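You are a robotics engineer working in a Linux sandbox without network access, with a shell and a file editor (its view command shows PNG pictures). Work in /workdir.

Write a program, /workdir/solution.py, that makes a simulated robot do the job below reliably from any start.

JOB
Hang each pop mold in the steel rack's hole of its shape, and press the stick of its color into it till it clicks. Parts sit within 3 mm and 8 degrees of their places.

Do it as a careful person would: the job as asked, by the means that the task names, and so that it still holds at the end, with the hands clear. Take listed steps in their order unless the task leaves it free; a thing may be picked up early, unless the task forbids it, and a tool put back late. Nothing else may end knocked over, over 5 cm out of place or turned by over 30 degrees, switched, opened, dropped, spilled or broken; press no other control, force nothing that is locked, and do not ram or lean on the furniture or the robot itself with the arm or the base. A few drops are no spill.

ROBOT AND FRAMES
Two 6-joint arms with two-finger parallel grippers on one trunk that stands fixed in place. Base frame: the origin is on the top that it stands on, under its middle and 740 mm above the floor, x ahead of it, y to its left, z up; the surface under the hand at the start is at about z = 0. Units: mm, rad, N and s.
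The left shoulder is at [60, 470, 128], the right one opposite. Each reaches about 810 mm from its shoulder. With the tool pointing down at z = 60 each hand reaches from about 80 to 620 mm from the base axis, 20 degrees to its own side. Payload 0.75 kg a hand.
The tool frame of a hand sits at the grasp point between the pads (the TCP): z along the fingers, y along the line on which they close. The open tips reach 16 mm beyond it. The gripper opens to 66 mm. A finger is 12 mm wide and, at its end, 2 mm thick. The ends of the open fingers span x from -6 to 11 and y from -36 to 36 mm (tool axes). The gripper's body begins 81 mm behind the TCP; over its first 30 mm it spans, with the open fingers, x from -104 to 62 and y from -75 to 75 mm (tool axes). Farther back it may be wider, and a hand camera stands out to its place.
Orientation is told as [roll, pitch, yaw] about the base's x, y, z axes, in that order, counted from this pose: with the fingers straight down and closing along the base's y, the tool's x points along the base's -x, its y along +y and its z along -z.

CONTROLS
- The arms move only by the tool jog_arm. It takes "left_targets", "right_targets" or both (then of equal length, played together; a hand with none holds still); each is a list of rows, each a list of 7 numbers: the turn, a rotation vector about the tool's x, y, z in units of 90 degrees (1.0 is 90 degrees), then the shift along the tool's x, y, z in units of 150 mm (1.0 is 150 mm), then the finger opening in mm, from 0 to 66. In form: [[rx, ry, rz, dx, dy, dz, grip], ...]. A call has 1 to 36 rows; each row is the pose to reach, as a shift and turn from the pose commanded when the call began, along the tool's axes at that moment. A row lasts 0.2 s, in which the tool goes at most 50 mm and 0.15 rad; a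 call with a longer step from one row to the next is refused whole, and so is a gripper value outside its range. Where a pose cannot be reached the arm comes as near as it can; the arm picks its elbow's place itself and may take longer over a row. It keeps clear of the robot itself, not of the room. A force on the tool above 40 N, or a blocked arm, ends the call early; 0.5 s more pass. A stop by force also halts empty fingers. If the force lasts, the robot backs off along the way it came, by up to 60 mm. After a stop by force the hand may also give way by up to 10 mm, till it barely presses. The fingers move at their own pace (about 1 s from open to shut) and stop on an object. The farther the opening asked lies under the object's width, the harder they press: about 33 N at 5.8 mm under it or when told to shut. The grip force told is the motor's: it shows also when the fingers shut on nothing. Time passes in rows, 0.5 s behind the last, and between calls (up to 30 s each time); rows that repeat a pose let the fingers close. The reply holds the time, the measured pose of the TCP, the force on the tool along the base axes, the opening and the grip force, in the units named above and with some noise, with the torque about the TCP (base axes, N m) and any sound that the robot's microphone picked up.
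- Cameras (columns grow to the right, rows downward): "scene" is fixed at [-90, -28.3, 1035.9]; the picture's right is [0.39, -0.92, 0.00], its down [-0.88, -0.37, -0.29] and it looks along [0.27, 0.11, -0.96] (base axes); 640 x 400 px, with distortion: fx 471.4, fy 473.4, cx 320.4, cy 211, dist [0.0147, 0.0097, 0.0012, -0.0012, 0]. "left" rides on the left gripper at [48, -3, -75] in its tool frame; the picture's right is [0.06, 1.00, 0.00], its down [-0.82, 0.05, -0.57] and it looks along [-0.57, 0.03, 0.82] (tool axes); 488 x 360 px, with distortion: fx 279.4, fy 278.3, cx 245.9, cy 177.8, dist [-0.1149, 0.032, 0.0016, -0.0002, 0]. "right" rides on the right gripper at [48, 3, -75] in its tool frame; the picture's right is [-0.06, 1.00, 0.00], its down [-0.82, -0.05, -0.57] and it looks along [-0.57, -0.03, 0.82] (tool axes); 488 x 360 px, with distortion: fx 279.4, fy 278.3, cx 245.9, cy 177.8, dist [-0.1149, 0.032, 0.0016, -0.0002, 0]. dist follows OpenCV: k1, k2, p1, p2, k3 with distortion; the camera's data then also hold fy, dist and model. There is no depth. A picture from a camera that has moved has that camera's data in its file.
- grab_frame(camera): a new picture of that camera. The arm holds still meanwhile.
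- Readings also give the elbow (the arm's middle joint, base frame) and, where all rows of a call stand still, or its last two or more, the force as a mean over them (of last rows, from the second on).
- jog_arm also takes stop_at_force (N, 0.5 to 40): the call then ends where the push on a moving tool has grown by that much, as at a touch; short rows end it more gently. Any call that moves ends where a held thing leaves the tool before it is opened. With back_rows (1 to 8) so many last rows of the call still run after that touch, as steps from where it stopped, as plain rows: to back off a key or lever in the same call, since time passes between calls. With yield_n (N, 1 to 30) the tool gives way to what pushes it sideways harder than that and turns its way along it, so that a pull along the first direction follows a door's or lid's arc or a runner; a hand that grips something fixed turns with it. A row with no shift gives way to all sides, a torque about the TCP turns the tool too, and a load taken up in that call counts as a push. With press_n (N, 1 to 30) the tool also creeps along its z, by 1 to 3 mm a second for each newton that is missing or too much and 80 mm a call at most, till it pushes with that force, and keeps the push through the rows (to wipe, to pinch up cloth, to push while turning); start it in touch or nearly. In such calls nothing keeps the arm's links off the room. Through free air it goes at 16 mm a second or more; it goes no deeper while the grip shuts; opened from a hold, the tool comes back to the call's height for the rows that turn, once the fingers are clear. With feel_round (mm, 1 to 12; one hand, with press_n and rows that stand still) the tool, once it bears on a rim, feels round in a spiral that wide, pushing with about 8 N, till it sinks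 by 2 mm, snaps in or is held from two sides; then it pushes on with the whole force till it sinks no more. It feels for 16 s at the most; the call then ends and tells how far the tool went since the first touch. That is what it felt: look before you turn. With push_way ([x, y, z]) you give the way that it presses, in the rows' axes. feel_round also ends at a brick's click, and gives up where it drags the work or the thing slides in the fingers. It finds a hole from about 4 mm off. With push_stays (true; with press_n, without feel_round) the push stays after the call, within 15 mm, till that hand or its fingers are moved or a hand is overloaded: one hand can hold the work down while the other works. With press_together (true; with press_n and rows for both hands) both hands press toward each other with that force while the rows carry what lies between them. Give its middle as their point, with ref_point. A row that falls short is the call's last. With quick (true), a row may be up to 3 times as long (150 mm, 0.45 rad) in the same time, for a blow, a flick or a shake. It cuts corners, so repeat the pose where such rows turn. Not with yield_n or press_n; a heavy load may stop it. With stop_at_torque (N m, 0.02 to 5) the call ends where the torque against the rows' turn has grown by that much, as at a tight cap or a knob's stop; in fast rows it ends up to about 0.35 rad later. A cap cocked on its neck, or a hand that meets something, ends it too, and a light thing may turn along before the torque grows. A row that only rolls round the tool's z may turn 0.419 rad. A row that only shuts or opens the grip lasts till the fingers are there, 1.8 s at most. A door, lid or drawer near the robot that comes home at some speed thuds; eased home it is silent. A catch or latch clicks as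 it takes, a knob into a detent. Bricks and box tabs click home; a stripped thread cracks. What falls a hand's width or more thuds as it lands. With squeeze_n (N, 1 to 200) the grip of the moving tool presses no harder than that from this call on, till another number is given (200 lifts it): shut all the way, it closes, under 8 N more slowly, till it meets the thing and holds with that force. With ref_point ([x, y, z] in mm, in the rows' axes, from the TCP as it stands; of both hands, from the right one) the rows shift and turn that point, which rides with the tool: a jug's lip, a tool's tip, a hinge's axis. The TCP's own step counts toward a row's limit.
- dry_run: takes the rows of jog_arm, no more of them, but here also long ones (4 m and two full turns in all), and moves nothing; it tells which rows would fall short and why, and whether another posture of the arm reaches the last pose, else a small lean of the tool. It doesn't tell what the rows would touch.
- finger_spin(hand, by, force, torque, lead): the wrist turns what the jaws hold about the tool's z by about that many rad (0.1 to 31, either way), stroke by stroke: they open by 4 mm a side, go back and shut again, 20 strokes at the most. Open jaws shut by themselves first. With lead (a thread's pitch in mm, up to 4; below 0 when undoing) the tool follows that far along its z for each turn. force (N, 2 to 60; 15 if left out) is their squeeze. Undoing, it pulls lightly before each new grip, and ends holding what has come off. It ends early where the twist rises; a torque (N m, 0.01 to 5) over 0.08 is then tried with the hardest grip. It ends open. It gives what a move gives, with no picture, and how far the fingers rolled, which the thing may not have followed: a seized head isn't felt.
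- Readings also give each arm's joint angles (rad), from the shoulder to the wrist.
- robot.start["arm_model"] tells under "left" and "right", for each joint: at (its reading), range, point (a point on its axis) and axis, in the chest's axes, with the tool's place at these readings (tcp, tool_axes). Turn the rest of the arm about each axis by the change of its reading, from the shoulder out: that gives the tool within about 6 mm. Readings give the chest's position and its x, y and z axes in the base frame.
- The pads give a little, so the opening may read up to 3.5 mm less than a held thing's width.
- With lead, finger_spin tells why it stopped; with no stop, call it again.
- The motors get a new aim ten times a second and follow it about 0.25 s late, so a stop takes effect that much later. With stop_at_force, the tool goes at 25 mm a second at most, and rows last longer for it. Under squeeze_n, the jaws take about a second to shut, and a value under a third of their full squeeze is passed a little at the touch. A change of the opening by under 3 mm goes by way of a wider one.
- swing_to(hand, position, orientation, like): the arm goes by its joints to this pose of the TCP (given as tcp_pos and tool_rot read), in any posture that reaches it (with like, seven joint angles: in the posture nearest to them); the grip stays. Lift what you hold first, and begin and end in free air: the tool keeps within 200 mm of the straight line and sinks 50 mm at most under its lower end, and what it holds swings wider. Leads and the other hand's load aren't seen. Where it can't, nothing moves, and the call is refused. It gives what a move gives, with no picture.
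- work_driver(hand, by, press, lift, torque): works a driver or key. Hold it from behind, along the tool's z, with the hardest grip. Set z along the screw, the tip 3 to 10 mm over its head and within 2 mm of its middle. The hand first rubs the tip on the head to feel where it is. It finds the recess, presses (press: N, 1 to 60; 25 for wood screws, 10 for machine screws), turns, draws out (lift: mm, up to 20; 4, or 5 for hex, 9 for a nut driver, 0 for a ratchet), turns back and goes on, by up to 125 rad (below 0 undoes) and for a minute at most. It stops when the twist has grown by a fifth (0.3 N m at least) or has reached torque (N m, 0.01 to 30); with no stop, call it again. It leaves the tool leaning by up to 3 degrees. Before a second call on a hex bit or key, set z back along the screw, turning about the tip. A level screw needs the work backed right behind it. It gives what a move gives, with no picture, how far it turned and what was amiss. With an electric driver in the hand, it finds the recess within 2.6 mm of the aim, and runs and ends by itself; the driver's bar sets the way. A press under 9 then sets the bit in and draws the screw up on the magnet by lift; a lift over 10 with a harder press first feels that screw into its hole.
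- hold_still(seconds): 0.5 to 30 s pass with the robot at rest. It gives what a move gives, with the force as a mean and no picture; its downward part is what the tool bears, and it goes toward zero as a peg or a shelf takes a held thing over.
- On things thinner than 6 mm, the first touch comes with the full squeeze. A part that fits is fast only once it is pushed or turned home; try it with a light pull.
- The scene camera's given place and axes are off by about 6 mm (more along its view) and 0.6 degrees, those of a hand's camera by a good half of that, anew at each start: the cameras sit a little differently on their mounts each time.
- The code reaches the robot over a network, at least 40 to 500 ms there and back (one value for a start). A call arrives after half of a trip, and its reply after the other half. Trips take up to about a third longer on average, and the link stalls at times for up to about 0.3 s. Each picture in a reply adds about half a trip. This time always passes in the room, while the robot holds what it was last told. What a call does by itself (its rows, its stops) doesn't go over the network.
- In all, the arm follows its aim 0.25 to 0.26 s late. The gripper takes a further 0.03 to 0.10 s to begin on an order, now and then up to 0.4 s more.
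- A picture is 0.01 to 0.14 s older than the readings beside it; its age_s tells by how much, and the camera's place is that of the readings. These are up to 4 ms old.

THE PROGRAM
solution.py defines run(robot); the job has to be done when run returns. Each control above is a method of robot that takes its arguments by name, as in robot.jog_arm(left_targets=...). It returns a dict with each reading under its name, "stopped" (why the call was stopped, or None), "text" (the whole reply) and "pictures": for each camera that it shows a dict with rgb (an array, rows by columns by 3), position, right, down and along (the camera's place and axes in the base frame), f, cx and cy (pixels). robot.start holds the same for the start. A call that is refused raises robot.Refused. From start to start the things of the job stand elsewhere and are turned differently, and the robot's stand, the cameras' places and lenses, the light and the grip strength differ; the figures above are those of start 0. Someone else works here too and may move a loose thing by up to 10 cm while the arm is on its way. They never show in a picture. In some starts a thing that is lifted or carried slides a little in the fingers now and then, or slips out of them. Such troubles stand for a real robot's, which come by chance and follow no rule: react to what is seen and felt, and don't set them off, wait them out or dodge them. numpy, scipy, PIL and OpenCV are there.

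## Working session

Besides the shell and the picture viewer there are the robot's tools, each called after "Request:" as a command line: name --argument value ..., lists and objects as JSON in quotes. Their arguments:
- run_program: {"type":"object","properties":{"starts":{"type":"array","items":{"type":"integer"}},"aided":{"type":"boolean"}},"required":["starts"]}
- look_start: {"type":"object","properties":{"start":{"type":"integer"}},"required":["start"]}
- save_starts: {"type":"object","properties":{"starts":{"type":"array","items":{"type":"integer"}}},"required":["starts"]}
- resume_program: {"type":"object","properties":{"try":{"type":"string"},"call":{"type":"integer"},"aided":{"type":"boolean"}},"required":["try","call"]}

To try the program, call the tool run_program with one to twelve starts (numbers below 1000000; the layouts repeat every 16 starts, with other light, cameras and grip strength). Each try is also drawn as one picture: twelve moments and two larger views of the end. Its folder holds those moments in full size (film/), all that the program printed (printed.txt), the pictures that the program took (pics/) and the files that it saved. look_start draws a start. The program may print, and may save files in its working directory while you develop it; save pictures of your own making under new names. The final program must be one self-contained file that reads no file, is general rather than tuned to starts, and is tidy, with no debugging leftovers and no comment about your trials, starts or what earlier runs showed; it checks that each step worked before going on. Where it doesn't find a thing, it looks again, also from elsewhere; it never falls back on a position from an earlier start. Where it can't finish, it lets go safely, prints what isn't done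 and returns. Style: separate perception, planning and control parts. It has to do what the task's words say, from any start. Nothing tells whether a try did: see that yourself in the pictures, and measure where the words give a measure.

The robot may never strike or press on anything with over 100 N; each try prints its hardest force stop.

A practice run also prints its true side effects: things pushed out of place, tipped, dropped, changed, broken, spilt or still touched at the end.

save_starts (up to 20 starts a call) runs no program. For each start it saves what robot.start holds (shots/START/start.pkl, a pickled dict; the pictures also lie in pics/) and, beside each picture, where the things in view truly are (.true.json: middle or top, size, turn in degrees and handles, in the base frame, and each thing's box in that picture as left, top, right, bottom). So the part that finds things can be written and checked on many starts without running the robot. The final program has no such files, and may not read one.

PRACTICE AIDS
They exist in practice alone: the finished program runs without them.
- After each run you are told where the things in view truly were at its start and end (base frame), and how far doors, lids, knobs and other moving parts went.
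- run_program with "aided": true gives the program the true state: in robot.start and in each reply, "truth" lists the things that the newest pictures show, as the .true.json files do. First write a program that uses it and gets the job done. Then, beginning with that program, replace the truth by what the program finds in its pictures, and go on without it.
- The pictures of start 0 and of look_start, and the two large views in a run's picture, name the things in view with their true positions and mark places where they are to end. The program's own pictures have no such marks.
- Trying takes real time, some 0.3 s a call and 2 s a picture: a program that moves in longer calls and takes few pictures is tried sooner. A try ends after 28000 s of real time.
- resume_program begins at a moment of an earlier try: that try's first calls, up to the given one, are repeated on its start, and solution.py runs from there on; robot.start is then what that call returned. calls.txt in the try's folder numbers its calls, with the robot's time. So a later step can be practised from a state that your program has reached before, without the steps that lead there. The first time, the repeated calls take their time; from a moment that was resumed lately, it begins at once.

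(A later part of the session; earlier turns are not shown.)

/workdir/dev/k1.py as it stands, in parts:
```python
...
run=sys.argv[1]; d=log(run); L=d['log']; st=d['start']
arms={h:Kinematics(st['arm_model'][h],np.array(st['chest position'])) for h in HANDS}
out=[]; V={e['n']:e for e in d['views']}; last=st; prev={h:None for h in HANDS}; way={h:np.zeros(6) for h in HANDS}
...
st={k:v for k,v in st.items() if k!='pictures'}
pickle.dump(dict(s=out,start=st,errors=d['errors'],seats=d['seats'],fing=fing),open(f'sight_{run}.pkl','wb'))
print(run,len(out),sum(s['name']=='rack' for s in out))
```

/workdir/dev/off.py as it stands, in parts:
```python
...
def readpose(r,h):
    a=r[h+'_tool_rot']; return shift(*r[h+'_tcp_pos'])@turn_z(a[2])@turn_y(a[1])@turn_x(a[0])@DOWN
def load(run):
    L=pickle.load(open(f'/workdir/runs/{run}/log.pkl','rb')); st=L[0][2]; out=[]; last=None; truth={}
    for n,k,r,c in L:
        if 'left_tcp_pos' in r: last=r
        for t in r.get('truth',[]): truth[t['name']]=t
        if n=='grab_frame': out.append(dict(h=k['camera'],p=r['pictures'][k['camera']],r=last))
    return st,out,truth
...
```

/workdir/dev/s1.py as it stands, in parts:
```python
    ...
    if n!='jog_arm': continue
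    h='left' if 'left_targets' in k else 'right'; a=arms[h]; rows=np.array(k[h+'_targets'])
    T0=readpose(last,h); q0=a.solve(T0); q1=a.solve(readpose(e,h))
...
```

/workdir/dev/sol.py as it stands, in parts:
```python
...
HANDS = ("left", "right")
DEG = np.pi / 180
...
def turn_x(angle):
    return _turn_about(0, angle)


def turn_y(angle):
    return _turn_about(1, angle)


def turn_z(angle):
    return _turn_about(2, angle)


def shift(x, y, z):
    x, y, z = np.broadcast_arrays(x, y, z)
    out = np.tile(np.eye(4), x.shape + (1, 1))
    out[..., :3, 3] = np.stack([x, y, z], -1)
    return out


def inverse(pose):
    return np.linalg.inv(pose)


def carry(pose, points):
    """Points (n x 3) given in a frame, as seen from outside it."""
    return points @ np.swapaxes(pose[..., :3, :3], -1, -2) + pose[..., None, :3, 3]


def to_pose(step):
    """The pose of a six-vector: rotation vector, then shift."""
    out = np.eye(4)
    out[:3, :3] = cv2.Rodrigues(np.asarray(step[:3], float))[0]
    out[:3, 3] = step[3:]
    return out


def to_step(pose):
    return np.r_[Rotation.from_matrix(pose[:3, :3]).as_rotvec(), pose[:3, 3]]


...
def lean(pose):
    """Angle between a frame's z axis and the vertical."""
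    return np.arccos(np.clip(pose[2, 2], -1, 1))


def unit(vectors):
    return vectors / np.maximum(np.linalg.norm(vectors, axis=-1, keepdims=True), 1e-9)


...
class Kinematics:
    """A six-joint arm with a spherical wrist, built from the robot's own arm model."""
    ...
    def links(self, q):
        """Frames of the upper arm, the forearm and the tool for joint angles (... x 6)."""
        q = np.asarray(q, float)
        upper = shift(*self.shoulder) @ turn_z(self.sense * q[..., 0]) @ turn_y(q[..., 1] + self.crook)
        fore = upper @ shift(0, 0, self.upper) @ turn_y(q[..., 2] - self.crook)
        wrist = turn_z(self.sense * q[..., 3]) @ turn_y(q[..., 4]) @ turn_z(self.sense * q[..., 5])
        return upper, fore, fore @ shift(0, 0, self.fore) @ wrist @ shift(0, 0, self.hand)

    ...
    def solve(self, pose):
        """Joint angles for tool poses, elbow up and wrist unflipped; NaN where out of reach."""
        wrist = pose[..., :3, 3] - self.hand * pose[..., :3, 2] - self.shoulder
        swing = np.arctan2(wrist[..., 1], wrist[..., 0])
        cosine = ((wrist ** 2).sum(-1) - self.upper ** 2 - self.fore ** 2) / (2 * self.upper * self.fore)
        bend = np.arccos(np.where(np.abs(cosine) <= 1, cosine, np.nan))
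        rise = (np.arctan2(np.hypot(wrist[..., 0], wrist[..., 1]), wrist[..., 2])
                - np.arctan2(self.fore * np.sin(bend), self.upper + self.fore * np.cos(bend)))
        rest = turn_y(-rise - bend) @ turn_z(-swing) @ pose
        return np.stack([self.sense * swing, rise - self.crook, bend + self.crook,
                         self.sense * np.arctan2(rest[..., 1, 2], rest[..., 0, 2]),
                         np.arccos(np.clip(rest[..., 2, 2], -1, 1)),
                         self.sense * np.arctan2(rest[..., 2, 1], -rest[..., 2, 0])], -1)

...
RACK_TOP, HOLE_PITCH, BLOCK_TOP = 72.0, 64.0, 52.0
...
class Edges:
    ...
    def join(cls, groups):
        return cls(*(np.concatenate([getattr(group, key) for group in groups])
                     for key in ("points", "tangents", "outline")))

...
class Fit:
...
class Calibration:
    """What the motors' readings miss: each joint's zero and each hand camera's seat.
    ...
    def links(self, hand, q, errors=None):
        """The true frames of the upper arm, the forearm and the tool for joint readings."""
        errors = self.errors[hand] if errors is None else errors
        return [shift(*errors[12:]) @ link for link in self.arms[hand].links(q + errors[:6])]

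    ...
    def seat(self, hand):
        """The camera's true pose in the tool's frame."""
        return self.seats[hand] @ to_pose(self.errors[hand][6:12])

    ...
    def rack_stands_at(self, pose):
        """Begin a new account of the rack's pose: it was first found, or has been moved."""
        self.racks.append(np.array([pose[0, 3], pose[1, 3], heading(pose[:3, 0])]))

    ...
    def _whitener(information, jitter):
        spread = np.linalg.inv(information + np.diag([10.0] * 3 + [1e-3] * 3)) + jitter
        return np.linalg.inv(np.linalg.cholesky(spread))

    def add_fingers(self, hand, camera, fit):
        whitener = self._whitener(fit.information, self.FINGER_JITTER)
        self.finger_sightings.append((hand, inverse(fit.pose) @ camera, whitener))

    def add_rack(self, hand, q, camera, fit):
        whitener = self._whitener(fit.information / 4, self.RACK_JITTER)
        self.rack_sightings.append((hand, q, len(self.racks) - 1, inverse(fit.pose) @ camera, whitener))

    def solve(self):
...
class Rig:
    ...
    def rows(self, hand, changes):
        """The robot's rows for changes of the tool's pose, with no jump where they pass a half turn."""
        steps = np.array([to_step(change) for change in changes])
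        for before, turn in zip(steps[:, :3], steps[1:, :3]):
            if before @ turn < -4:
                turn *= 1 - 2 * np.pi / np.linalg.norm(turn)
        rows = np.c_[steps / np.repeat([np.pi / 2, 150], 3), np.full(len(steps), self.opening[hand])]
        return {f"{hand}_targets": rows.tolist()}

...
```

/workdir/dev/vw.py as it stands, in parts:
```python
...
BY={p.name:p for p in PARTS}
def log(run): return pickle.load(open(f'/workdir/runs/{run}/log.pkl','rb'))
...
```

```bash
cd /workdir/dev && cat > k2.py <<'EOF'
from vw import *
def fit(run,h,extra):
    d=pickle.load(open(f'sight_{run}.pkl','rb')); st=d['start']
    arm=Kinematics(st['arm_model'][h],np.array(st['chest position'])); S=[s for s in d['s'] if s['hand']==h and s['truth']]
    seat0=d['seats'][h]; cam,ff=d['fing'][h]; W=Calibration._whitener(ff.information,Calibration.FINGER_JITTER)
    names=['z%d'%i for i in range(1,7)]+['sx','sy','sz','stx','sty','stz','fx','fy','fz','ryaw']+extra
    spread=np.r_[Calibration.SPREAD[:12],[0.7]*3,0.3*DEG,[{'s':1*DEG,'b':0.3*DEG,'f':0.01,'t':0.5*DEG,'l':2}[e[0]] for e in extra]]
    def res(x,split=False):
        x=x*spread; P=dict(zip(names,x)); out=[x/spread]; seat=seat0@to_pose(x[6:12]); parts=[]
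        out.append(W@to_step(inverse(ff.pose)@cam@inverse(seat)))
        for s in S:
            q=s['q']+x[:6]; up,fo,to=arm.links(q); rad=unit((to[:3,3]-arm.shoulder)*[1,1,0]); wr=to[:3,3]-arm.hand*to[:3,2]; cg=to[:3,3]-100*to[:3,2]
            q=q+np.array([0,P.get('s2',0)*((cg-arm.shoulder)@rad-300)/300,P.get('s3',0)*((cg-fo[:3,3])@rad-250)/250,P.get('s4',0)*np.cross(to[:3,2],[0,0,-1])@fo[:3,2],P.get('s5',0)*(to[:3,2]@rad),0])
            q=q+s['way']*np.array([P.get('b%d'%i,0) for i in range(1,7)])
            tool=arm.links(q)[2]; tool=shift(*arm.shoulder)@turn_x(P.get('tx',0))@turn_y(P.get('ty',0))@shift(*-arm.shoulder)@tool
            rel=s['rel'].copy(); rel[:3,3]*=1+P.get('f' if s['name']=='rack' else 'fp',0)
            pose=shift(*x[12:15])@tool@seat@rel; t=s['truth']
            if s['name']=='rack':
                true=shift(t['centre'][0],t['centre'][1],RACK_TOP)@turn_z(t['yaw']*DEG+P['ryaw'])
                r=Calibration._whitener(s['info']/4,Calibration.RACK_JITTER)@to_step(inverse(pose)@true); parts.append(('rack',to_step(inverse(pose)@true)/np.repeat([DEG,1],3)))
            else:
                p=BY[s['name']]; low=min(carry(pose,so.corners)[:,2].min() for so in p.solids)
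                if abs(low)>25: continue
                dist=np.linalg.norm(rel[:3,3]); r=np.array([low/(dist/150)**2])
                if isinstance(p,Mold) and lean(pose)<0.2: r=np.r_[r,(pose[:2,3]-t['centre'][:2])/0.7]; parts.append(('mold',np.r_[pose[:2,3]-t['centre'][:2],low]))
                else: parts.append(('stick',np.array([low])))
            out.append(r/(1+r@r/25)**0.4)
        return parts if split else np.concatenate(out)
    o=least_squares(res,np.zeros(len(names)),method='lm',xtol=1e-4,ftol=1e-4); x=o.x*spread
    parts=res(o.x,True); rms=lambda k:np.sqrt(np.mean([v**2 for n,v in parts if n==k],0)) if any(n==k for n,_ in parts) else ''
    sd=np.sqrt(np.diag(np.linalg.inv(o.jac.T@o.jac)))*spread
    u=lambda n,v:v/DEG if n[0] in 'zsbt' and not n.startswith('st') else v*100 if n in('f','fp') else v
    print(run,h,'cost %.0f'%o.cost,'zeros',x[:6]/DEG,'est',d['errors'][h][:6]/DEG,' '.join('%s=%.2f(%.2f)'%(n,u(n,v),u(n,s)) for n,v,s in list(zip(names,x,sd))[16:]),'|',rms('rack'),rms('mold'),rms('stick'))
for run in sys.argv[1].split(','):
    for h in HANDS:
        for ex in sys.argv[2:]: fit(run,h,[e for e in ex.split(',') if e!='-'])
EOF
(python3 k2.py 010_start0,010_start5 - s2,s3,s5 b1,b2,b3,b4,b5,b6 f,fp > /tmp/a.txt & python3 k2.py 010_start7,010_start12 - s2,s3,s5 b1,b2,b3,b4,b5,b6 f,fp > /tmp/b.txt; wait); cat /tmp/a.txt /tmp/b.txt | sed 's/010_start//; s/  */ /g'
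```

```text
7 left cost 103 zeros [ 0.31 0.22 -0.1 -1.12 2.43 5.22] est [-0.57 -0.01 0.27 -1.15 2.36 5.19] | [0.35 0.23 0.09 0.41 0.35 0.57] [0.6 0.65 0.67] [3.56]
7 left cost 101 zeros [ 0.3 0.29 -0.18 -1.12 2.41 5.2 ] est [-0.57 -0.01 0.27 -1.15 2.36 5.19] s2=-0.09(0.08) s3=0.30(0.24) s5=0.06(0.10) | [0.34 0.22 0.09 0.4 0.31 0.54] [0.59 0.75 0.67] [3.54]
7 left cost 101 zeros [ 0.3 0.26 -0.13 -1.12 2.43 5.2 ] est [-0.57 -0.01 0.27 -1.15 2.36 5.19] b1=-0.01(0.02) b2=-0.01(0.03) b3=0.02(0.02) b4=0.04(0.03) b5=-0.00(0.03) b6=-0.03(0.06) | [0.34 0.24 0.09 0.36 0.36 0.61] [0.61 0.7 0.68] [3.55]
7 left cost 103 zeros [ 0.31 0.22 -0.11 -1.12 2.44 5.22] est [-0.57 -0.01 0.27 -1.15 2.36 5.19] f=0.07(0.15) fp=-0.07(0.27) | [0.35 0.23 0.09 0.41 0.36 0.52] [0.6 0.65 0.69] [3.49]
7 right cost 50 zeros [-0.6 -0.78 0.3 3.57 -1.96 1.49] est [-0.24 -0.66 0.04 3.57 -2.07 1.18] | [0.58 0.36 0.13 0.46 0.28 0.47] [4.79]
7 right cost 48 zeros [-0.59 -1.3 0.62 3.55 -2.11 1.48] est [-0.24 -0.66 0.04 3.57 -2.07 1.18] s2=0.42(0.19) s3=-0.30(0.47) s5=0.16(0.36) | [0.58 0.34 0.11 0.56 0.25 0.19] [4.5]
7 right cost 47 zeros [-0.61 -0.88 0.55 3.61 -2.13 1.61] est [-0.24 -0.66 0.04 3.57 -2.07 1.18] b1=0.02(0.05) b2=0.03(0.03) b3=-0.02(0.04) b4=0.06(0.11) b5=0.08(0.05) b6=0.04(0.14) | [0.59 0.33 0.11 0.34 0.25 0.33] [4.64]
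7 right cost 49 zeros [-0.6 -0.71 0.22 3.58 -1.92 1.48] est [-0.24 -0.66 0.04 3.57 -2.07 1.18] f=-0.17(0.29) fp=0.32(0.48) | [0.59 0.38 0.14 0.43 0.31 0.47] [4.74]
12 left cost 44 zeros [-0.32 -0.02 0.22 0.81 0.45 -1.59] est [-0.27 -0.18 0.4 0.81 0.42 -1.38] | [0.38 0.21 0.1 1.33 1.29 0.83] [0.42 0.41 0.53] [2.62]
12 left cost 42 zeros [-0.31 -0.13 0.22 0.8 0.42 -1.56] est [-0.27 -0.18 0.4 0.81 0.42 -1.38] s2=0.08(0.10) s3=0.28(0.24) s5=-0.06(0.11) | [0.38 0.21 0.1 1.32 1.29 0.84] [0.41 0.42 0.56] [2.65]
12 left cost 42 zeros [-0.32 -0.01 0.22 0.79 0.44 -1.58] est [-0.27 -0.18 0.4 0.81 0.42 -1.38] b1=-0.00(0.01) b2=-0.00(0.02) b3=-0.01(0.01) b4=0.03(0.02) b5=0.01(0.02) b6=0.00(0.04) | [0.4 0.19 0.1 1.34 1.26 0.83] [0.4 0.42 0.52] [2.63]
12 left cost 43 zeros [-0.32 -0.02 0.22 0.81 0.45 -1.59] est [-0.27 -0.18 0.4 0.81 0.42 -1.38] f=0.15(0.13) fp=0.22(0.19) | [0.38 0.2 0.1 1.32 1.26 0.85] [0.41 0.36 0.57] [2.83]
12 right cost 55 zeros [ 0.33 0.34 -0.44 -1.58 1.17 -1.04] est [ 0.56 0.15 -0.3 -1.55 1.08 -1.13] | [0.49 0.15 0.07 0.18 0.28 0.6 ] [4.01]
12 right cost 49 zeros [ 0.34 0.13 -0.7 -1.57 1.15 -1.03] est [ 0.56 0.15 -0.3 -1.55 1.08 -1.13] s2=-0.00(0.15) s3=1.17(0.39) s5=-0.34(0.16) | [0.52 0.15 0.09 0.19 0.28 0.61] [3.67]
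12 right cost 54 zeros [ 0.33 0.36 -0.47 -1.6 1.19 -1.03] est [ 0.56 0.15 -0.3 -1.55 1.08 -1.13] b1=-0.00(0.02) b2=0.04(0.03) b3=0.04(0.03) b4=0.00(0.04) b5=-0.02(0.03) b6=0.03(0.07) | [0.46 0.13 0.07 0.17 0.24 0.56] [3.93]
12 right cost 48 zeros [ 0.32 0.02 -0.23 -1.55 0.99 -1.04] est [ 0.56 0.15 -0.3 -1.55 1.08 -1.13] f=0.40(0.24) fp=-1.06(0.33) | [0.58 0.15 0.09 0.17 0.2 0.46] [3.63]Traceback (most recent call last):
  File "/workdir/dev/k2.py", line 36, in <module>
    for ex in sys.argv[2:]: fit(run,h,[e for e in ex.split(',') if e!='-'])
                            ~~~^^^^^^^^^^^^^^^^^^^^^^^^^^^^^^^^^^^^^^^^^^^^
  File "/workdir/dev/k2.py", line 29, in fit
    o=least_squares(res,np.zeros(len(names)),method='lm',xtol=1e-4,ftol=1e-4); x=o.x*spread
    return func(*args, **kwargs)
    result = call_minpack(vector_fun.fun, x0, vector_fun.jac, ftol, xtol, gtol,
                          max_nfev, x_scale, jac_method=jac)
    x, info, status = _minpack._lmder(
                      ~~~~~~~~~~~~~~~^
        fun, jac, xp.astype(x0, x0.dtype), (), full_output, col_deriv,
        ^^^^^^^^^^^^^^^^^^^^^^^^^^^^^^^^^^^^^^^^^^^^^^^^^^^^^^^^^^^^^^
        ftol, xtol, gtol, max_nfev, factor, diag)
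        ^^^^^^^^^^^^^^^^^^^^^^^^^^^^^^^^^^^^^^^^^
ValueError: The array returned by a function changed size between calls
```

```bash
cd /workdir/dev && sed -i 's/if abs(low)>25: continue/if s["truth"]["centre"][2]>45 or s["pose"][2,3]>100: continue/; s/lean(pose)<0.2: r=/lean(s["pose"])<0.2: r=/' k2.py && (python3 k2.py 010_start0,010_start5 - s2,s3,s5 f,fp > /tmp/a.txt & python3 k2.py 010_start7,010_start12 - f,fp > /tmp/b.txt; wait); cat /tmp/a.txt /tmp/b.txt | sed 's/010_start//; s/  */ /g'
```

```text
0 left cost 100 zeros [ 1.18 0.61 0.09 -3.72 0.11 2.79] est [ 0.66 1.04 -0.03 -3.63 0.23 3.02] | [0.47 0.41 0.09 0.21 0.22 1.77] [0.49 0.73 1.94] [3.59]
0 left cost 99 zeros [ 1.17 0.33 0.23 -3.7 0.05 2.79] est [ 0.66 1.04 -0.03 -3.63 0.23 3.02] s2=0.29(0.14) s3=-0.20(0.28) s5=0.05(0.14) | [0.47 0.5 0.09 0.23 0.23 1.85] [0.48 0.66 1.53] [3.63]
0 left cost 82 zeros [ 1.24 0.48 0.16 -3.74 0.06 2.82] est [ 0.66 1.04 -0.03 -3.63 0.23 3.02] f=0.88(0.18) fp=-0.33(0.16) | [0.48 0.46 0.09 0.46 0.18 0.68] [0.52 0.69 1.62] [2.86]
0 right cost 30 zeros [ 0.13 0.39 -0.22 0.99 -1.21 -1.97] est [ 0.06 0.3 -0.29 1.06 -1.5 -2.26] | [0.37 0.37 0.22 0.25 0.24 0.72] [2.86]
0 right cost 17 zeros [ 0.08 -0.52 0.02 1.07 -1.25 -2.04] est [ 0.06 0.3 -0.29 1.06 -1.5 -2.26] s2=0.70(0.22) s3=0.61(0.46) s5=-0.58(0.18) | [0.37 0.23 0.14 0.11 0.27 0.52] [2.37]
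0 right cost 20 zeros [ 0.07 0.1 0.03 1.1 -1.36 -1.84] est [ 0.06 0.3 -0.29 1.06 -1.5 -2.26] f=0.35(0.42) fp=-1.40(0.43) | [0.46 0.25 0.18 0.21 0.19 0.46] [2.26]
5 left cost 47 zeros [-0.16 0.31 0.11 0.09 -0.03 1.1 ] est [-0.21 0.1 0.26 0.13 -0.04 0.97] | [0.58 0.39 0.38 0.53 0.81 1.33] [0.73 0.76 0.93] [0.84]
5 left cost 47 zeros [-0.16 0.25 0.12 0.09 -0.03 1.1 ] est [-0.21 0.1 0.26 0.13 -0.04 0.97] s2=0.05(0.09) s3=0.08(0.31) s5=-0.05(0.13) | [0.58 0.38 0.38 0.55 0.81 1.35] [0.75 0.75 0.9 ] [0.58]
5 left cost 43 zeros [-0.17 0.28 0.11 0.08 -0.02 1.1 ] est [-0.21 0.1 0.26 0.13 -0.04 0.97] f=-0.00(0.14) fp=-0.47(0.18) | [0.57 0.38 0.38 0.49 0.82 1.3 ] [0.64 0.47 0.99] [1.23]
5 right cost 42 zeros [-0.47 -0.23 -0.05 2.01 -0.5 1.18] est [-0.35 -0.5 0.14 1.96 -0.72 1.37] | [0.85 0.5 0.09 0.72 0.22 0.94] [1.38 0.77 0.8 ] [2.32]
5 right cost 40 zeros [-0.47 -0.54 0.08 2. -0.55 1.21] est [-0.35 -0.5 0.14 1.96 -0.72 1.37] s2=0.25(0.19) s3=0.14(0.41) s5=-0.13(0.16) | [0.86 0.45 0.1 0.68 0.21 0.77] [1.38 1.02 0.84] [2.33]
5 right cost 38 zeros [-0.44 -0.34 0.07 1.95 -0.58 1.2 ] est [-0.35 -0.5 0.14 1.96 -0.72 1.37] f=-0.35(0.41) fp=-1.18(0.43) | [0.89 0.45 0.09 0.74 0.18 0.78] [1.38 0.99 1.04] [2.04]
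7 left cost 103 zeros [ 0.31 0.22 -0.1 -1.12 2.43 5.22] est [-0.57 -0.01 0.27 -1.15 2.36 5.19] | [0.35 0.23 0.09 0.41 0.35 0.57] [0.6 0.65 0.67] [3.56]
7 left cost 103 zeros [ 0.31 0.22 -0.11 -1.12 2.44 5.22] est [-0.57 -0.01 0.27 -1.15 2.36 5.19] f=0.07(0.15) fp=-0.07(0.27) | [0.35 0.23 0.09 0.41 0.36 0.52] [0.6 0.65 0.69] [3.49]
7 right cost 23 zeros [-0.61 -0.69 0.22 3.58 -1.88 1.48] est [-0.24 -0.66 0.04 3.57 -2.07 1.18] | [0.58 0.43 0.15 0.37 0.32 0.5 ] [2.2]
7 right cost 22 zeros [-0.61 -0.69 0.23 3.59 -1.89 1.48] est [-0.24 -0.66 0.04 3.57 -2.07 1.18] f=-0.18(0.30) fp=-0.61(0.48) | [0.58 0.42 0.15 0.4 0.32 0.48] [2.07]
12 left cost 44 zeros [-0.32 -0.02 0.22 0.81 0.45 -1.59] est [-0.27 -0.18 0.4 0.81 0.42 -1.38] | [0.38 0.21 0.1 1.33 1.29 0.83] [0.42 0.41 0.53] [2.62]
12 left cost 43 zeros [-0.32 -0.02 0.22 0.81 0.45 -1.59] est [-0.27 -0.18 0.4 0.81 0.42 -1.38] f=0.15(0.13) fp=0.22(0.19) | [0.38 0.2 0.1 1.32 1.26 0.85] [0.41 0.36 0.57] [2.83]
12 right cost 22 zeros [ 0.32 0.47 -0.57 -1.58 1.22 -1.04] est [ 0.56 0.15 -0.3 -1.55 1.08 -1.13] | [0.49 0.15 0.07 0.21 0.26 0.53] [2.21]
12 right cost 14 zeros [ 0.32 0.17 -0.37 -1.55 1.04 -1.03] est [ 0.56 0.15 -0.3 -1.55 1.08 -1.13] f=0.27(0.24) fp=-1.20(0.33) | [0.56 0.15 0.08 0.18 0.2 0.38] [1.47]
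```

```bash
cd /workdir && p(){ echo "== $1"; awk -v a=$2 -v b=$3 '$1>=a && $1<=b' runs/$1/say.txt | cut -c1-130; }; p 010_start7 166 201; p 010_start5 210 241; p 010_start12 560 588; p 010_start0 240 250;  p 010_start0 581 592; p 010_start7 510 536; cat runs/010_*/say.txt | grep " adv " | awk '{print $3}' | python3 -c "
import sys,numpy as np
a=np.array([float(x) for x in sys.stdin]); print(len(a),a.mean(),a.std(),np.sort(a)[-25:],np.sort(a)[:8])"
```

```text
== 010_start7
166 put green mold [196.2 112.4  91.4] True
168   home seen True [ 0.4 -0.1 -0.4]
170   hold 48.9 [ 0.1  0.2 -0.2 -0.1  0.  -0.2]
175     adv 0.23 [-0.2 -0.8 -0. ] 0.88
176     adv 0.78 [-0.2  0.9  0.8] 1.08
177     adv 0.08 [ 0.5 -0.2  0.1] 0.57
178     adv -0.17 [-0.6  0.2 -0.1] 0.68
179     adv 0.13 [ 0.3 -0.1  0.1] 0.36
182     adv 4.18 [ 0.9 -0.2  3.9] 2.14
183 SETBACK green mold Setback('the green mold met something on its way down')
185   hold 48.5 [ 0.3 -0.9  0.4 -0.4 -0.1  4.2]
186 put green mold [196.6 112.3  91.1] True
188   home seen True [-0.2 -0.1 -0.1]
190   hold 48.5 [-0.1  0.1  1.4  0.1  0.  -0.1]
191     adv 1.19 [ 0.4 -0.2  1.2] 0.76
192     adv -0.61 [ 0.9 -0.9 -0.6] 1.4
194     adv -0.29 [ 0.6 -0.1 -0.1] 0.83
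195     adv 0.28 [ 0.1 -0.3  0.3] 0.36
196     adv -0.37 [-0.3 -0.2 -0.4] 0.47
197     adv 0.3 [-0.7  0.6  0.3] 0.84
201 seated green mold left [0.3 0.8 0.  1.8]
== 010_start5
211   hold 49.0 [ 1.1 -0.8  1.6 -0.5 -0.   0.4]
212 put yellow mold [242.1 -98.4  90.5] True
214   home seen True [0.7 1.9 0.3]
217   hold 48.9 [ 0.2 -1.5  0.1  0.5  0.1  0.5]
218     adv 7.31 [0.5 0.7 7.3] 3.78
219 SETBACK yellow mold Setback('the yellow mold met something on its way down')
221   hold 48.9 [-0.  -0.  -0.1  0.   0.  -0. ]
222 put yellow mold [242.8 -96.4  90.8] True
224   home seen True [ 1.4 -3.9  0.6]
226   hold 48.9 [-0. -0. -0. -0. -0.  0.]
227     adv 0.69 [ 0.1 -0.3  0.7] 0.5
228     adv 0.13 [ 0.4 -0.8  0.1] 0.93
229     adv -0.8 [-0.7  0.2 -0.8] 0.91
232     adv 0.58 [0.  0.2 1.5] 0.8
234     adv -2.46 [ 0.2 -0.1 -1.2] 0.64
236     adv 3.24 [ 0.3  0.7 -1.2] 0.81
241 seated yellow mold left [1.5 0.6 0.  0.1]
== 010_start12
560 put orange stick [286.6  54.7  90.9] True
562   home seen True [ 1.   1.5 -0.8]
565   hold 21.2 [ 0.5 -3.2 -0.  -0.1  0.1  0.9]
566     adv 11.03 [ 1.2 -0.7 11. ] 5.82
567 SETBACK orange stick Setback('the orange stick met something on its way down')
569   hold 21.2 [-0.   0.3 -0.   0.  -0.   0. ]
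570 put orange stick [287.6  56.2  90.1] True
572   home seen True [ 0.  -0.1 -0.1]
575   hold 21.2 [ 0.  -0.1  0.1 -0.  -0.  -0. ]
577     adv -8.7 [-0.6 -1.1  1.3] 1.43
578     adv -0.31 [-0.3 -1.1 -0.4] 1.37
581     adv 1.74 [-0.7  0.7 -1.2] 1.25
584     adv 4.05 [0.8 0.2 3.5] 1.95
587     adv -1.62 [-1.3 -0.4 -2.8] 2.04
588   pre-press [0.4 0.6 5.3] [-0.6, -1.4, -1.1]
== 010_start0
241   hold 10.8 [-0.5 -0.6 -0.4 -0.6  0.3  0.8]
242 put purple stick [ 415.  -300.    25.8] False
245   hold 10.8 [-0.2 -0.1  0.2 -0.  -0.1  0.1]
246     adv 3.56 [ 1.1 -0.8  3.6] 2.3
247 SETBACK purple stick Setback('the purple stick met something on its way down')
249   hold 10.8 [-0.2 -0.1  0.1 -0.  -0.1  0. ]
250 put purple stick [ 415.  -300.    25.8] False
== 010_start0
581 pick orange stick right slant 20 tilt 96 21.6 to [355.   60.   23.9] 63 False
583   last look [  -0.4    0.6 -165.4    0.5    0.1    0.1]
587     adv 1.49 [-0.1 -0.2 -2. ] 1.04
589     adv 4.03 [ 0.4 -0.1  4.5] 2.25
591 SETBACK orange stick Setback('the fingers did not get round the orange stick')
== 010_start7
510     adv -0.11 [ 0.4 -0.2 -0.2] 0.67
512   gripped 20.6
514   hold 20.6 [-0.7  1.8  0.1 -0.3  0.2 -1.2]
515 put yellow stick [340.  330.   23.9] False
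518   hold 20.6 [-0.8 -0.  -0.1 -0.  -0.1 -0. ]
519 HEARD/STOP None stopped in row 8 (left hand): the held thing left the tool; the commanded pose is now the measured one
519 SETBACK yellow stick Setback('the left arm was stopped: stopped in row 8 (left hand): the held thing left the tool; the comman
522   hold 0.0 None
523 SETBACK None Setback('the yellow stick is not in the fingers')
525 found yellow stick left [399.  267.1  24.1] 65
527 pick yellow stick left slant 37 tilt 28 21.6 to [199.7  47.8  92.3] 0 True
530 SETBACK yellow stick Setback('the yellow stick has moved')
533 found yellow stick left [420.3 214.7  23.8] 63
535 pick yellow stick left slant 27 tilt 36 21.6 to [199.7  47.8  92.3] 0 True
637 0.3604866562009419 1.6269970938466738 [ 3.65  3.66  3.74  3.74  3.78  3.79  3.8   3.8   3.83  4.03  4.05  4.07
  4.18  4.24  4.47  4.59  4.64  5.14  5.48  5.52  5.53  5.58  6.88  7.31
 11.03] [-8.7  -6.93 -5.32 -5.26 -5.17 -4.96 -4.71 -3.95]
```

```bash
cd /workdir/dev && cat > s3.py <<'EOF'
# per-joint end error of played moves against load
from vw import *
rows=[]
for run in sys.argv[1:]:
    d=log(run); st=d['start']; arms={h:Kinematics(st['arm_model'][h],np.array(st['chest position'])) for h in HANDS}; last=st
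    prevway={h:np.zeros(6) for h in HANDS}
    for n,(name,k,r) in enumerate(d['log'],1):
        if name!='jog_arm': continue
        h='left' if 'left_targets' in k else 'right'; T=np.array(k[h+'_targets']); a=arms[h]
        if 'press_n' not in k and len(T)>3 and not r['stopped'] and 'out of reach' not in r['text']:
            p0=readpose(last,h); q0=a.solve(p0); qs=a.solve(np.array([p0@to_pose(t[:6]*np.repeat([np.pi/2,150],3)) for t in T])); q1=a.solve(readpose(r,h))
            lead=qs[-2]-qs[-1]; way=np.sign(lead)*(np.abs(lead)>5e-4); up,fo,to=a.links(q1); rad=unit((to[:3,3]-a.shoulder)*[1,1,0]); cg=to[:3,3]-100*to[:3,2]
            rows.append(dict(run=run,n=n,h=h,way=way,prev=prevway[h].copy(),err=(q1-qs[-1])*1e3,move=(qs[-1]-q0)*1e3,rows=len(T)-3,r2=(cg-a.shoulder)@rad,r3=(cg-fo[:3,3])@rad,t=r['time']))
            prevway[h]=np.where(way!=0,way,prevway[h])
        last=r
pickle.dump(rows,open('moves.pkl','wb'))
EOF
python3 s3.py 010_start0 010_start5 010_start7 010_start12; cat > s4.py <<'EOF'
import pickle,numpy as np
np.set_printoptions(precision=1,suppress=True,linewidth=200)
R=pickle.load(open('moves.pkl','rb'))
for j,key in((0,'r2'),(1,'r2'),(2,'r3'),(4,'r3')):
  print('joint',j)
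  for lo,hi in((0,200),(200,300),(300,380),(380,450),(450,520),(520,700)):
    s=''
    for mlo,mhi in((0,15),(15,120),(120,9999)):
      for w in(1,-1):
        e=np.array([r['err'][j]*w for r in R if lo<=r[key]<hi and r['way'][j]==w and mlo<=abs(r['move'][j])<mhi and abs(r['err'][j])<60])
        s+=' | %+d n%3d %5.1f sd%4.1f'%(w,len(e),e.mean() if len(e) else 0,e.std() if len(e) else 0)
    print(lo,s)
for run in sorted({r['run'] for r in R}):
  for h in('left','right'):
    print(run,h,[ '%.1f/%.1f'%(np.mean(e),np.std(e)) for j in range(6) for e in[[r['err'][j]*r['way'][j] for r in R if r['run']==run and r['h']==h and r['way'][j] and 15<abs(r['move'][j])<150 and abs(r['err'][j])<60]]])
EOF
python3 s4.py
```

```text
joint 0
0  | +1 n 10   3.1 sd 3.1 | -1 n 14   0.4 sd 3.8 | +1 n  6  -2.7 sd 4.2 | -1 n  9   1.9 sd 2.2 | +1 n 58   2.2 sd 5.8 | -1 n  5  11.9 sd23.1
200  | +1 n124   0.7 sd 4.1 | -1 n 87   1.4 sd 3.4 | +1 n 91   0.5 sd 4.2 | -1 n 81   0.7 sd 4.6 | +1 n130   7.7 sd 9.7 | -1 n377  16.4 sd12.8
300  | +1 n 73   0.6 sd 2.6 | -1 n 56   0.8 sd 2.6 | +1 n 43  -0.1 sd 2.5 | -1 n 55  -0.6 sd 3.2 | +1 n110   3.6 sd 4.3 | -1 n 67   3.2 sd 5.6
380  | +1 n 62   0.5 sd 2.1 | -1 n 57   1.1 sd 2.1 | +1 n 26   0.2 sd 3.5 | -1 n 50  -0.4 sd 2.6 | +1 n148   3.0 sd 4.2 | -1 n 65   3.9 sd 4.4
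450  | +1 n100   0.4 sd 1.9 | -1 n 90   0.6 sd 1.9 | +1 n 40   0.1 sd 2.8 | -1 n 32   0.4 sd 2.3 | +1 n 48   3.3 sd 4.6 | -1 n 31   3.3 sd 5.2
520  | +1 n 51   0.4 sd 1.9 | -1 n 60   1.0 sd 2.2 | +1 n 28  -0.5 sd 3.1 | -1 n 19   0.3 sd 2.2 | +1 n 20   3.3 sd 3.5 | -1 n 11   2.2 sd 7.5
joint 1
0  | +1 n 20   5.8 sd 3.4 | -1 n 12   3.7 sd 3.5 | +1 n 21   2.5 sd 3.5 | -1 n 30   2.7 sd 4.3 | +1 n  3   1.4 sd 3.9 | -1 n 18   7.1 sd 7.1
200  | +1 n103   4.6 sd 5.4 | -1 n 90   1.9 sd 4.8 | +1 n172   1.8 sd 4.4 | -1 n 85   1.6 sd 5.0 | +1 n 69   3.5 sd 5.9 | -1 n407   6.4 sd 6.6
300  | +1 n 60   0.1 sd 3.2 | -1 n 18  -0.5 sd 3.7 | +1 n131   0.6 sd 3.9 | -1 n 45  -2.2 sd 4.9 | +1 n152   6.7 sd 5.3 | -1 n 42   1.1 sd 6.2
380  | +1 n101  -0.4 sd 4.2 | -1 n 36  -3.3 sd 3.4 | +1 n 93   0.5 sd 4.4 | -1 n 47  -6.1 sd 5.8 | +1 n167   7.1 sd 6.0 | -1 n 22   0.4 sd 7.0
450  | +1 n130  -1.7 sd 4.0 | -1 n 53  -2.8 sd 4.1 | +1 n132  -0.6 sd 6.1 | -1 n 65  -6.7 sd 6.6 | +1 n 64   7.4 sd 6.9 | -1 n 10  -4.4 sd 4.5
520  | +1 n 79  -1.6 sd 3.7 | -1 n 45  -3.5 sd 3.7 | +1 n 56  -0.3 sd 6.4 | -1 n 31  -9.0 sd 6.1 | +1 n 40   8.5 sd10.3 | -1 n  8  -9.8 sd 6.3
joint 2
0  | +1 n  5  -2.1 sd 3.1 | -1 n  3   0.3 sd 2.8 | +1 n 33  -0.2 sd 3.2 | -1 n  4  -5.4 sd 1.6 | +1 n  6  -4.6 sd 6.0 | -1 n  3  -1.3 sd 4.5
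200  | +1 n135   2.2 sd 6.5 | -1 n162  -2.3 sd 5.4 | +1 n591   0.2 sd 5.7 | -1 n224  -4.0 sd 7.1 | +1 n344   2.6 sd 8.4 | -1 n337  -3.6 sd 8.5
300  | +1 n 51  -0.6 sd 5.4 | -1 n 48  -0.2 sd 5.5 | +1 n180  -2.2 sd 6.2 | -1 n146  -1.9 sd 7.1 | +1 n 65   1.9 sd 6.7 | -1 n203  -0.6 sd 9.7
380  | +1 n  0   0.0 sd 0.0 | -1 n  0   0.0 sd 0.0 | +1 n  0   0.0 sd 0.0 | -1 n  0   0.0 sd 0.0 | +1 n  0   0.0 sd 0.0 | -1 n  0   0.0 sd 0.0
450  | +1 n  0   0.0 sd 0.0 | -1 n  0   0.0 sd 0.0 | +1 n  0   0.0 sd 0.0 | -1 n  0   0.0 sd 0.0 | +1 n  0   0.0 sd 0.0 | -1 n  0   0.0 sd 0.0
520  | +1 n  0   0.0 sd 0.0 | -1 n  0   0.0 sd 0.0 | +1 n  0   0.0 sd 0.0 | -1 n  0   0.0 sd 0.0 | +1 n  0   0.0 sd 0.0 | -1 n  0   0.0 sd 0.0
joint 4
0  | +1 n  8  -1.5 sd 2.8 | -1 n  2  -0.6 sd 3.3 | +1 n  2   0.2 sd 0.1 | -1 n 36  -1.1 sd 2.7 | +1 n  4  -2.1 sd 3.8 | -1 n 12   0.2 sd 3.2
200  | +1 n182   1.0 sd 4.4 | -1 n188   0.7 sd 4.3 | +1 n140   0.6 sd 4.2 | -1 n523  -0.3 sd 4.2 | +1 n573  -3.3 sd 6.3 | -1 n373  -1.4 sd 4.7
300  | +1 n 71   0.7 sd 4.7 | -1 n 89   0.9 sd 5.5 | +1 n 48  -1.8 sd 5.2 | -1 n173  -0.3 sd 5.2 | +1 n117   0.4 sd 7.6 | -1 n278  -4.2 sd 5.4
380  | +1 n  0   0.0 sd 0.0 | -1 n  0   0.0 sd 0.0 | +1 n  0   0.0 sd 0.0 | -1 n  0   0.0 sd 0.0 | +1 n  0   0.0 sd 0.0 | -1 n  0   0.0 sd 0.0
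450  | +1 n  0   0.0 sd 0.0 | -1 n  0   0.0 sd 0.0 | +1 n  0   0.0 sd 0.0 | -1 n  0   0.0 sd 0.0 | +1 n  0   0.0 sd 0.0 | -1 n  0   0.0 sd 0.0
520  | +1 n  0   0.0 sd 0.0 | -1 n  0   0.0 sd 0.0 | +1 n  0   0.0 sd 0.0 | -1 n  0   0.0 sd 0.0 | +1 n  0   0.0 sd 0.0 | -1 n  0   0.0 sd 0.0
010_start0 left ['0.4/3.9', '-1.2/6.2', '-1.9/6.7', '1.2/10.5', '-0.3/4.8', '-2.4/7.3']
010_start0 right ['0.3/4.5', '1.2/5.5', '0.2/6.7', '-0.8/7.6', '-1.0/4.0', '1.3/7.2']
010_start12 left ['0.7/2.7', '-1.9/5.3', '-1.0/6.0', '0.6/7.7', '-0.0/5.8', '0.1/4.2']
010_start12 right ['-1.1/2.9', '-1.9/6.0', '-1.4/7.1', '-1.3/6.7', '-0.2/4.7', '1.2/5.5']
010_start5 left ['0.2/3.7', '-0.3/6.2', '-2.1/7.6', '4.8/11.2', '-0.2/4.8', '0.1/8.8']
010_start5 right ['0.5/3.6', '-0.1/6.0', '-0.7/7.6', '-2.3/9.1', '-0.3/4.8', '1.1/8.7']
010_start7 left ['-0.3/2.7', '-0.2/5.6', '-1.0/4.3', '0.0/7.1', '-0.5/3.5', '0.7/4.9']
010_start7 right ['1.2/2.5', '1.6/4.8', '-1.1/6.1', '-0.1/8.8', '-0.1/2.9', '1.4/6.1']
```

```bash
cd /workdir/dev; cat > s5.py <<'EOF'
import pickle,numpy as np
np.set_printoptions(precision=2,suppress=True,linewidth=200)
R=pickle.load(open('moves.pkl','rb'))
P=[(a,b) for a,b in zip(R,R[1:]) if a['run']==b['run'] and a['h']==b['h'] and b['n']==a['n']+1]
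for j in range(6):
    X=np.array([[a['err'][j],a['way'][j],b['way'][j],b['way'][j]*(b['r2']-350)/100,a['way'][j]*(b['r2']-350)/100,np.clip(b['move'][j]/b['rows'],-30,30)/10,np.clip(a['move'][j]/a['rows'],-30,30)/10,1,b['err'][j]] for a,b in P if b['way'][j] and abs(a['err'][j])<40 and abs(b['err'][j])<40])
    c,*_=np.linalg.lstsq(X[:,:-1],X[:,-1],rcond=None); print(j,len(X),c,X[:,-1].std(),(X[:,-1]-X[:,:-1]@c).std())
EOF
python3 s5.py
```

```text
0 487 [-0.03  0.26  0.53 -0.09 -0.23  0.61 -0.2  -0.08] 3.0459149904186424 2.8547506573644585
1 748 [ 0.05  0.3  -0.99 -1.07  1.23  1.05  0.03 -0.25] 4.339377521150687 3.9254302884842684
2 639 [-0.15  0.42 -2.19  0.06  0.38  0.64  0.8  -0.45] 5.628157440531443 5.311950017777409
3 798 [-0.02 -0.31  0.93 -0.23  0.21 -0.91  1.15 -0.08] 4.05969761715787 3.9002148809354233
4 913 [-0.3   0.43 -0.59 -0.06  0.18 -0.15 -0.05  0.02] 4.423870706089897 4.137608785932279
5 774 [-0.12 -0.02  0.32 -0.04  0.19 -0.44 -0.1  -0.04] 4.241354607984204 4.14633624001175
```

```bash
cd /workdir/dev && cat > k3.py <<'EOF'
# depth error of free part fits against outline bias, with priors tightened
from vw import *
import sol
def recal(run,spread):
    d=pickle.load(open(f'sight_{run}.pkl','rb')); st=d['start']
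    arms={h:Kinematics(st['arm_model'][h],np.array(st['chest position'])) for h in HANDS}
    c=Calibration(arms,d['seats']); c.SPREAD=c.SPREAD.copy(); c.SPREAD[:3]=np.array(spread)*DEG
    for h in HANDS: c.add_fingers(h,*d['fing'][h])
    S=[s for s in d['s'] if s['name']=='rack' and s['n']<46]; c.rack_stands_at(S[-1]['pose'])
    for s in S: c.add_rack(s['hand'],s['q'],np.eye(4),Fit(s['rel'],information=s['info']))
    c.solve(); c.solve(); return c,d
if __name__=='__main__':
  for run in ('010_start0','010_start5','010_start7','010_start12'):
    for spread in ((1.5,1,1),(0.6,0.4,0.35),(0.5,0.25,0.25)):
        c,d=recal(run,spread); out=''
        for h in HANDS:
          for kind in (Mold,Stick):
            lows=[]
            for s in d['s']:
                if s['hand']==h and s['name']!='rack' and isinstance(BY[s['name']],kind) and s['truth'] and s['truth']['centre'][2]<45 and s['pose'][2,3]<100 and np.linalg.norm(s['rel'][:3,3])<240:
                    pose=c.tool(h,s['q'])@c.seat(h)@s['rel']; lows.append(min(carry(pose,so.corners)[:,2].min() for so in BY[s['name']].solids))
            out+=' | %s %s %5.1f sd %3.1f'%(h[0],kind.__name__,np.mean(lows),np.std(lows)) if lows else ' | '+' '*19
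        print(run[4:].ljust(8),spread,out,c.errors['left'][:3]/DEG,c.errors['right'][:3]/DEG)
EOF
python3 k3.py
```

```text
start0   (1.5, 1, 1)  | l Mold  -1.3 sd 1.8 | l Stick  -5.0 sd 2.7 |                     | r Stick  -3.8 sd 2.3 [ 0.68  0.98 -0.03] [-0.01  0.28 -0.26]
start0   (0.6, 0.4, 0.35)  | l Mold  -1.5 sd 1.5 | l Stick  -4.8 sd 2.6 |                     | r Stick  -4.0 sd 2.3 [0.62 0.81 0.05] [-0.06  0.23 -0.21]
start0   (0.5, 0.25, 0.25)  | l Mold  -1.8 sd 1.3 | l Stick  -4.7 sd 2.6 |                     | r Stick  -4.1 sd 2.3 [0.6  0.64 0.12] [-0.11  0.17 -0.15]
start5   (1.5, 1, 1)  | l Mold  -0.3 sd 1.2 | l Stick   1.8 sd 0.0 | r Mold  -0.2 sd 0.0 | r Stick  -2.5 sd 2.3 [-0.21  0.09  0.26] [-0.35 -0.5   0.14]
start5   (0.6, 0.4, 0.35)  | l Mold  -0.3 sd 1.2 | l Stick   1.7 sd 0.0 | r Mold  -0.1 sd 0.0 | r Stick  -2.3 sd 2.3 [-0.18  0.11  0.24] [-0.32 -0.42  0.06]
start5   (0.5, 0.25, 0.25)  | l Mold  -0.3 sd 1.2 | l Stick   1.7 sd 0.0 | r Mold   0.0 sd 0.0 | r Stick  -2.1 sd 2.3 [-0.16  0.1   0.23] [-0.3  -0.34  0.  ]
start7   (1.5, 1, 1)  | l Mold  -0.0 sd 0.9 | l Stick  -0.4 sd 1.2 |                     | r Stick  -1.9 sd 2.0 [-0.63 -0.09  0.36] [-0.27 -0.65  0.03]
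start7   (0.6, 0.4, 0.35)  | l Mold  -0.0 sd 0.8 | l Stick  -0.7 sd 1.1 |                     | r Stick  -1.7 sd 2.0 [-0.59 -0.    0.27] [-0.26 -0.6  -0.02]
start7   (0.5, 0.25, 0.25)  | l Mold  -0.0 sd 0.8 | l Stick  -0.8 sd 1.1 |                     | r Stick  -1.4 sd 2.0 [-0.58  0.03  0.22] [-0.26 -0.53 -0.07]
start12  (1.5, 1, 1)  | l Mold  -0.6 sd 0.9 | l Stick  -1.5 sd 1.0 |                     | r Stick  -2.3 sd 1.5 [-0.27 -0.18  0.4 ] [ 0.56  0.15 -0.29]
start12  (0.6, 0.4, 0.35)  | l Mold  -0.5 sd 0.9 | l Stick  -1.3 sd 1.0 |                     | r Stick  -2.4 sd 1.5 [-0.27 -0.11  0.32] [ 0.51  0.1  -0.24]
start12  (0.5, 0.25, 0.25)  | l Mold  -0.4 sd 0.9 | l Stick  -1.2 sd 1.1 |                     | r Stick  -2.5 sd 1.5 [-0.26 -0.06  0.26] [ 0.49  0.07 -0.2 ]
```

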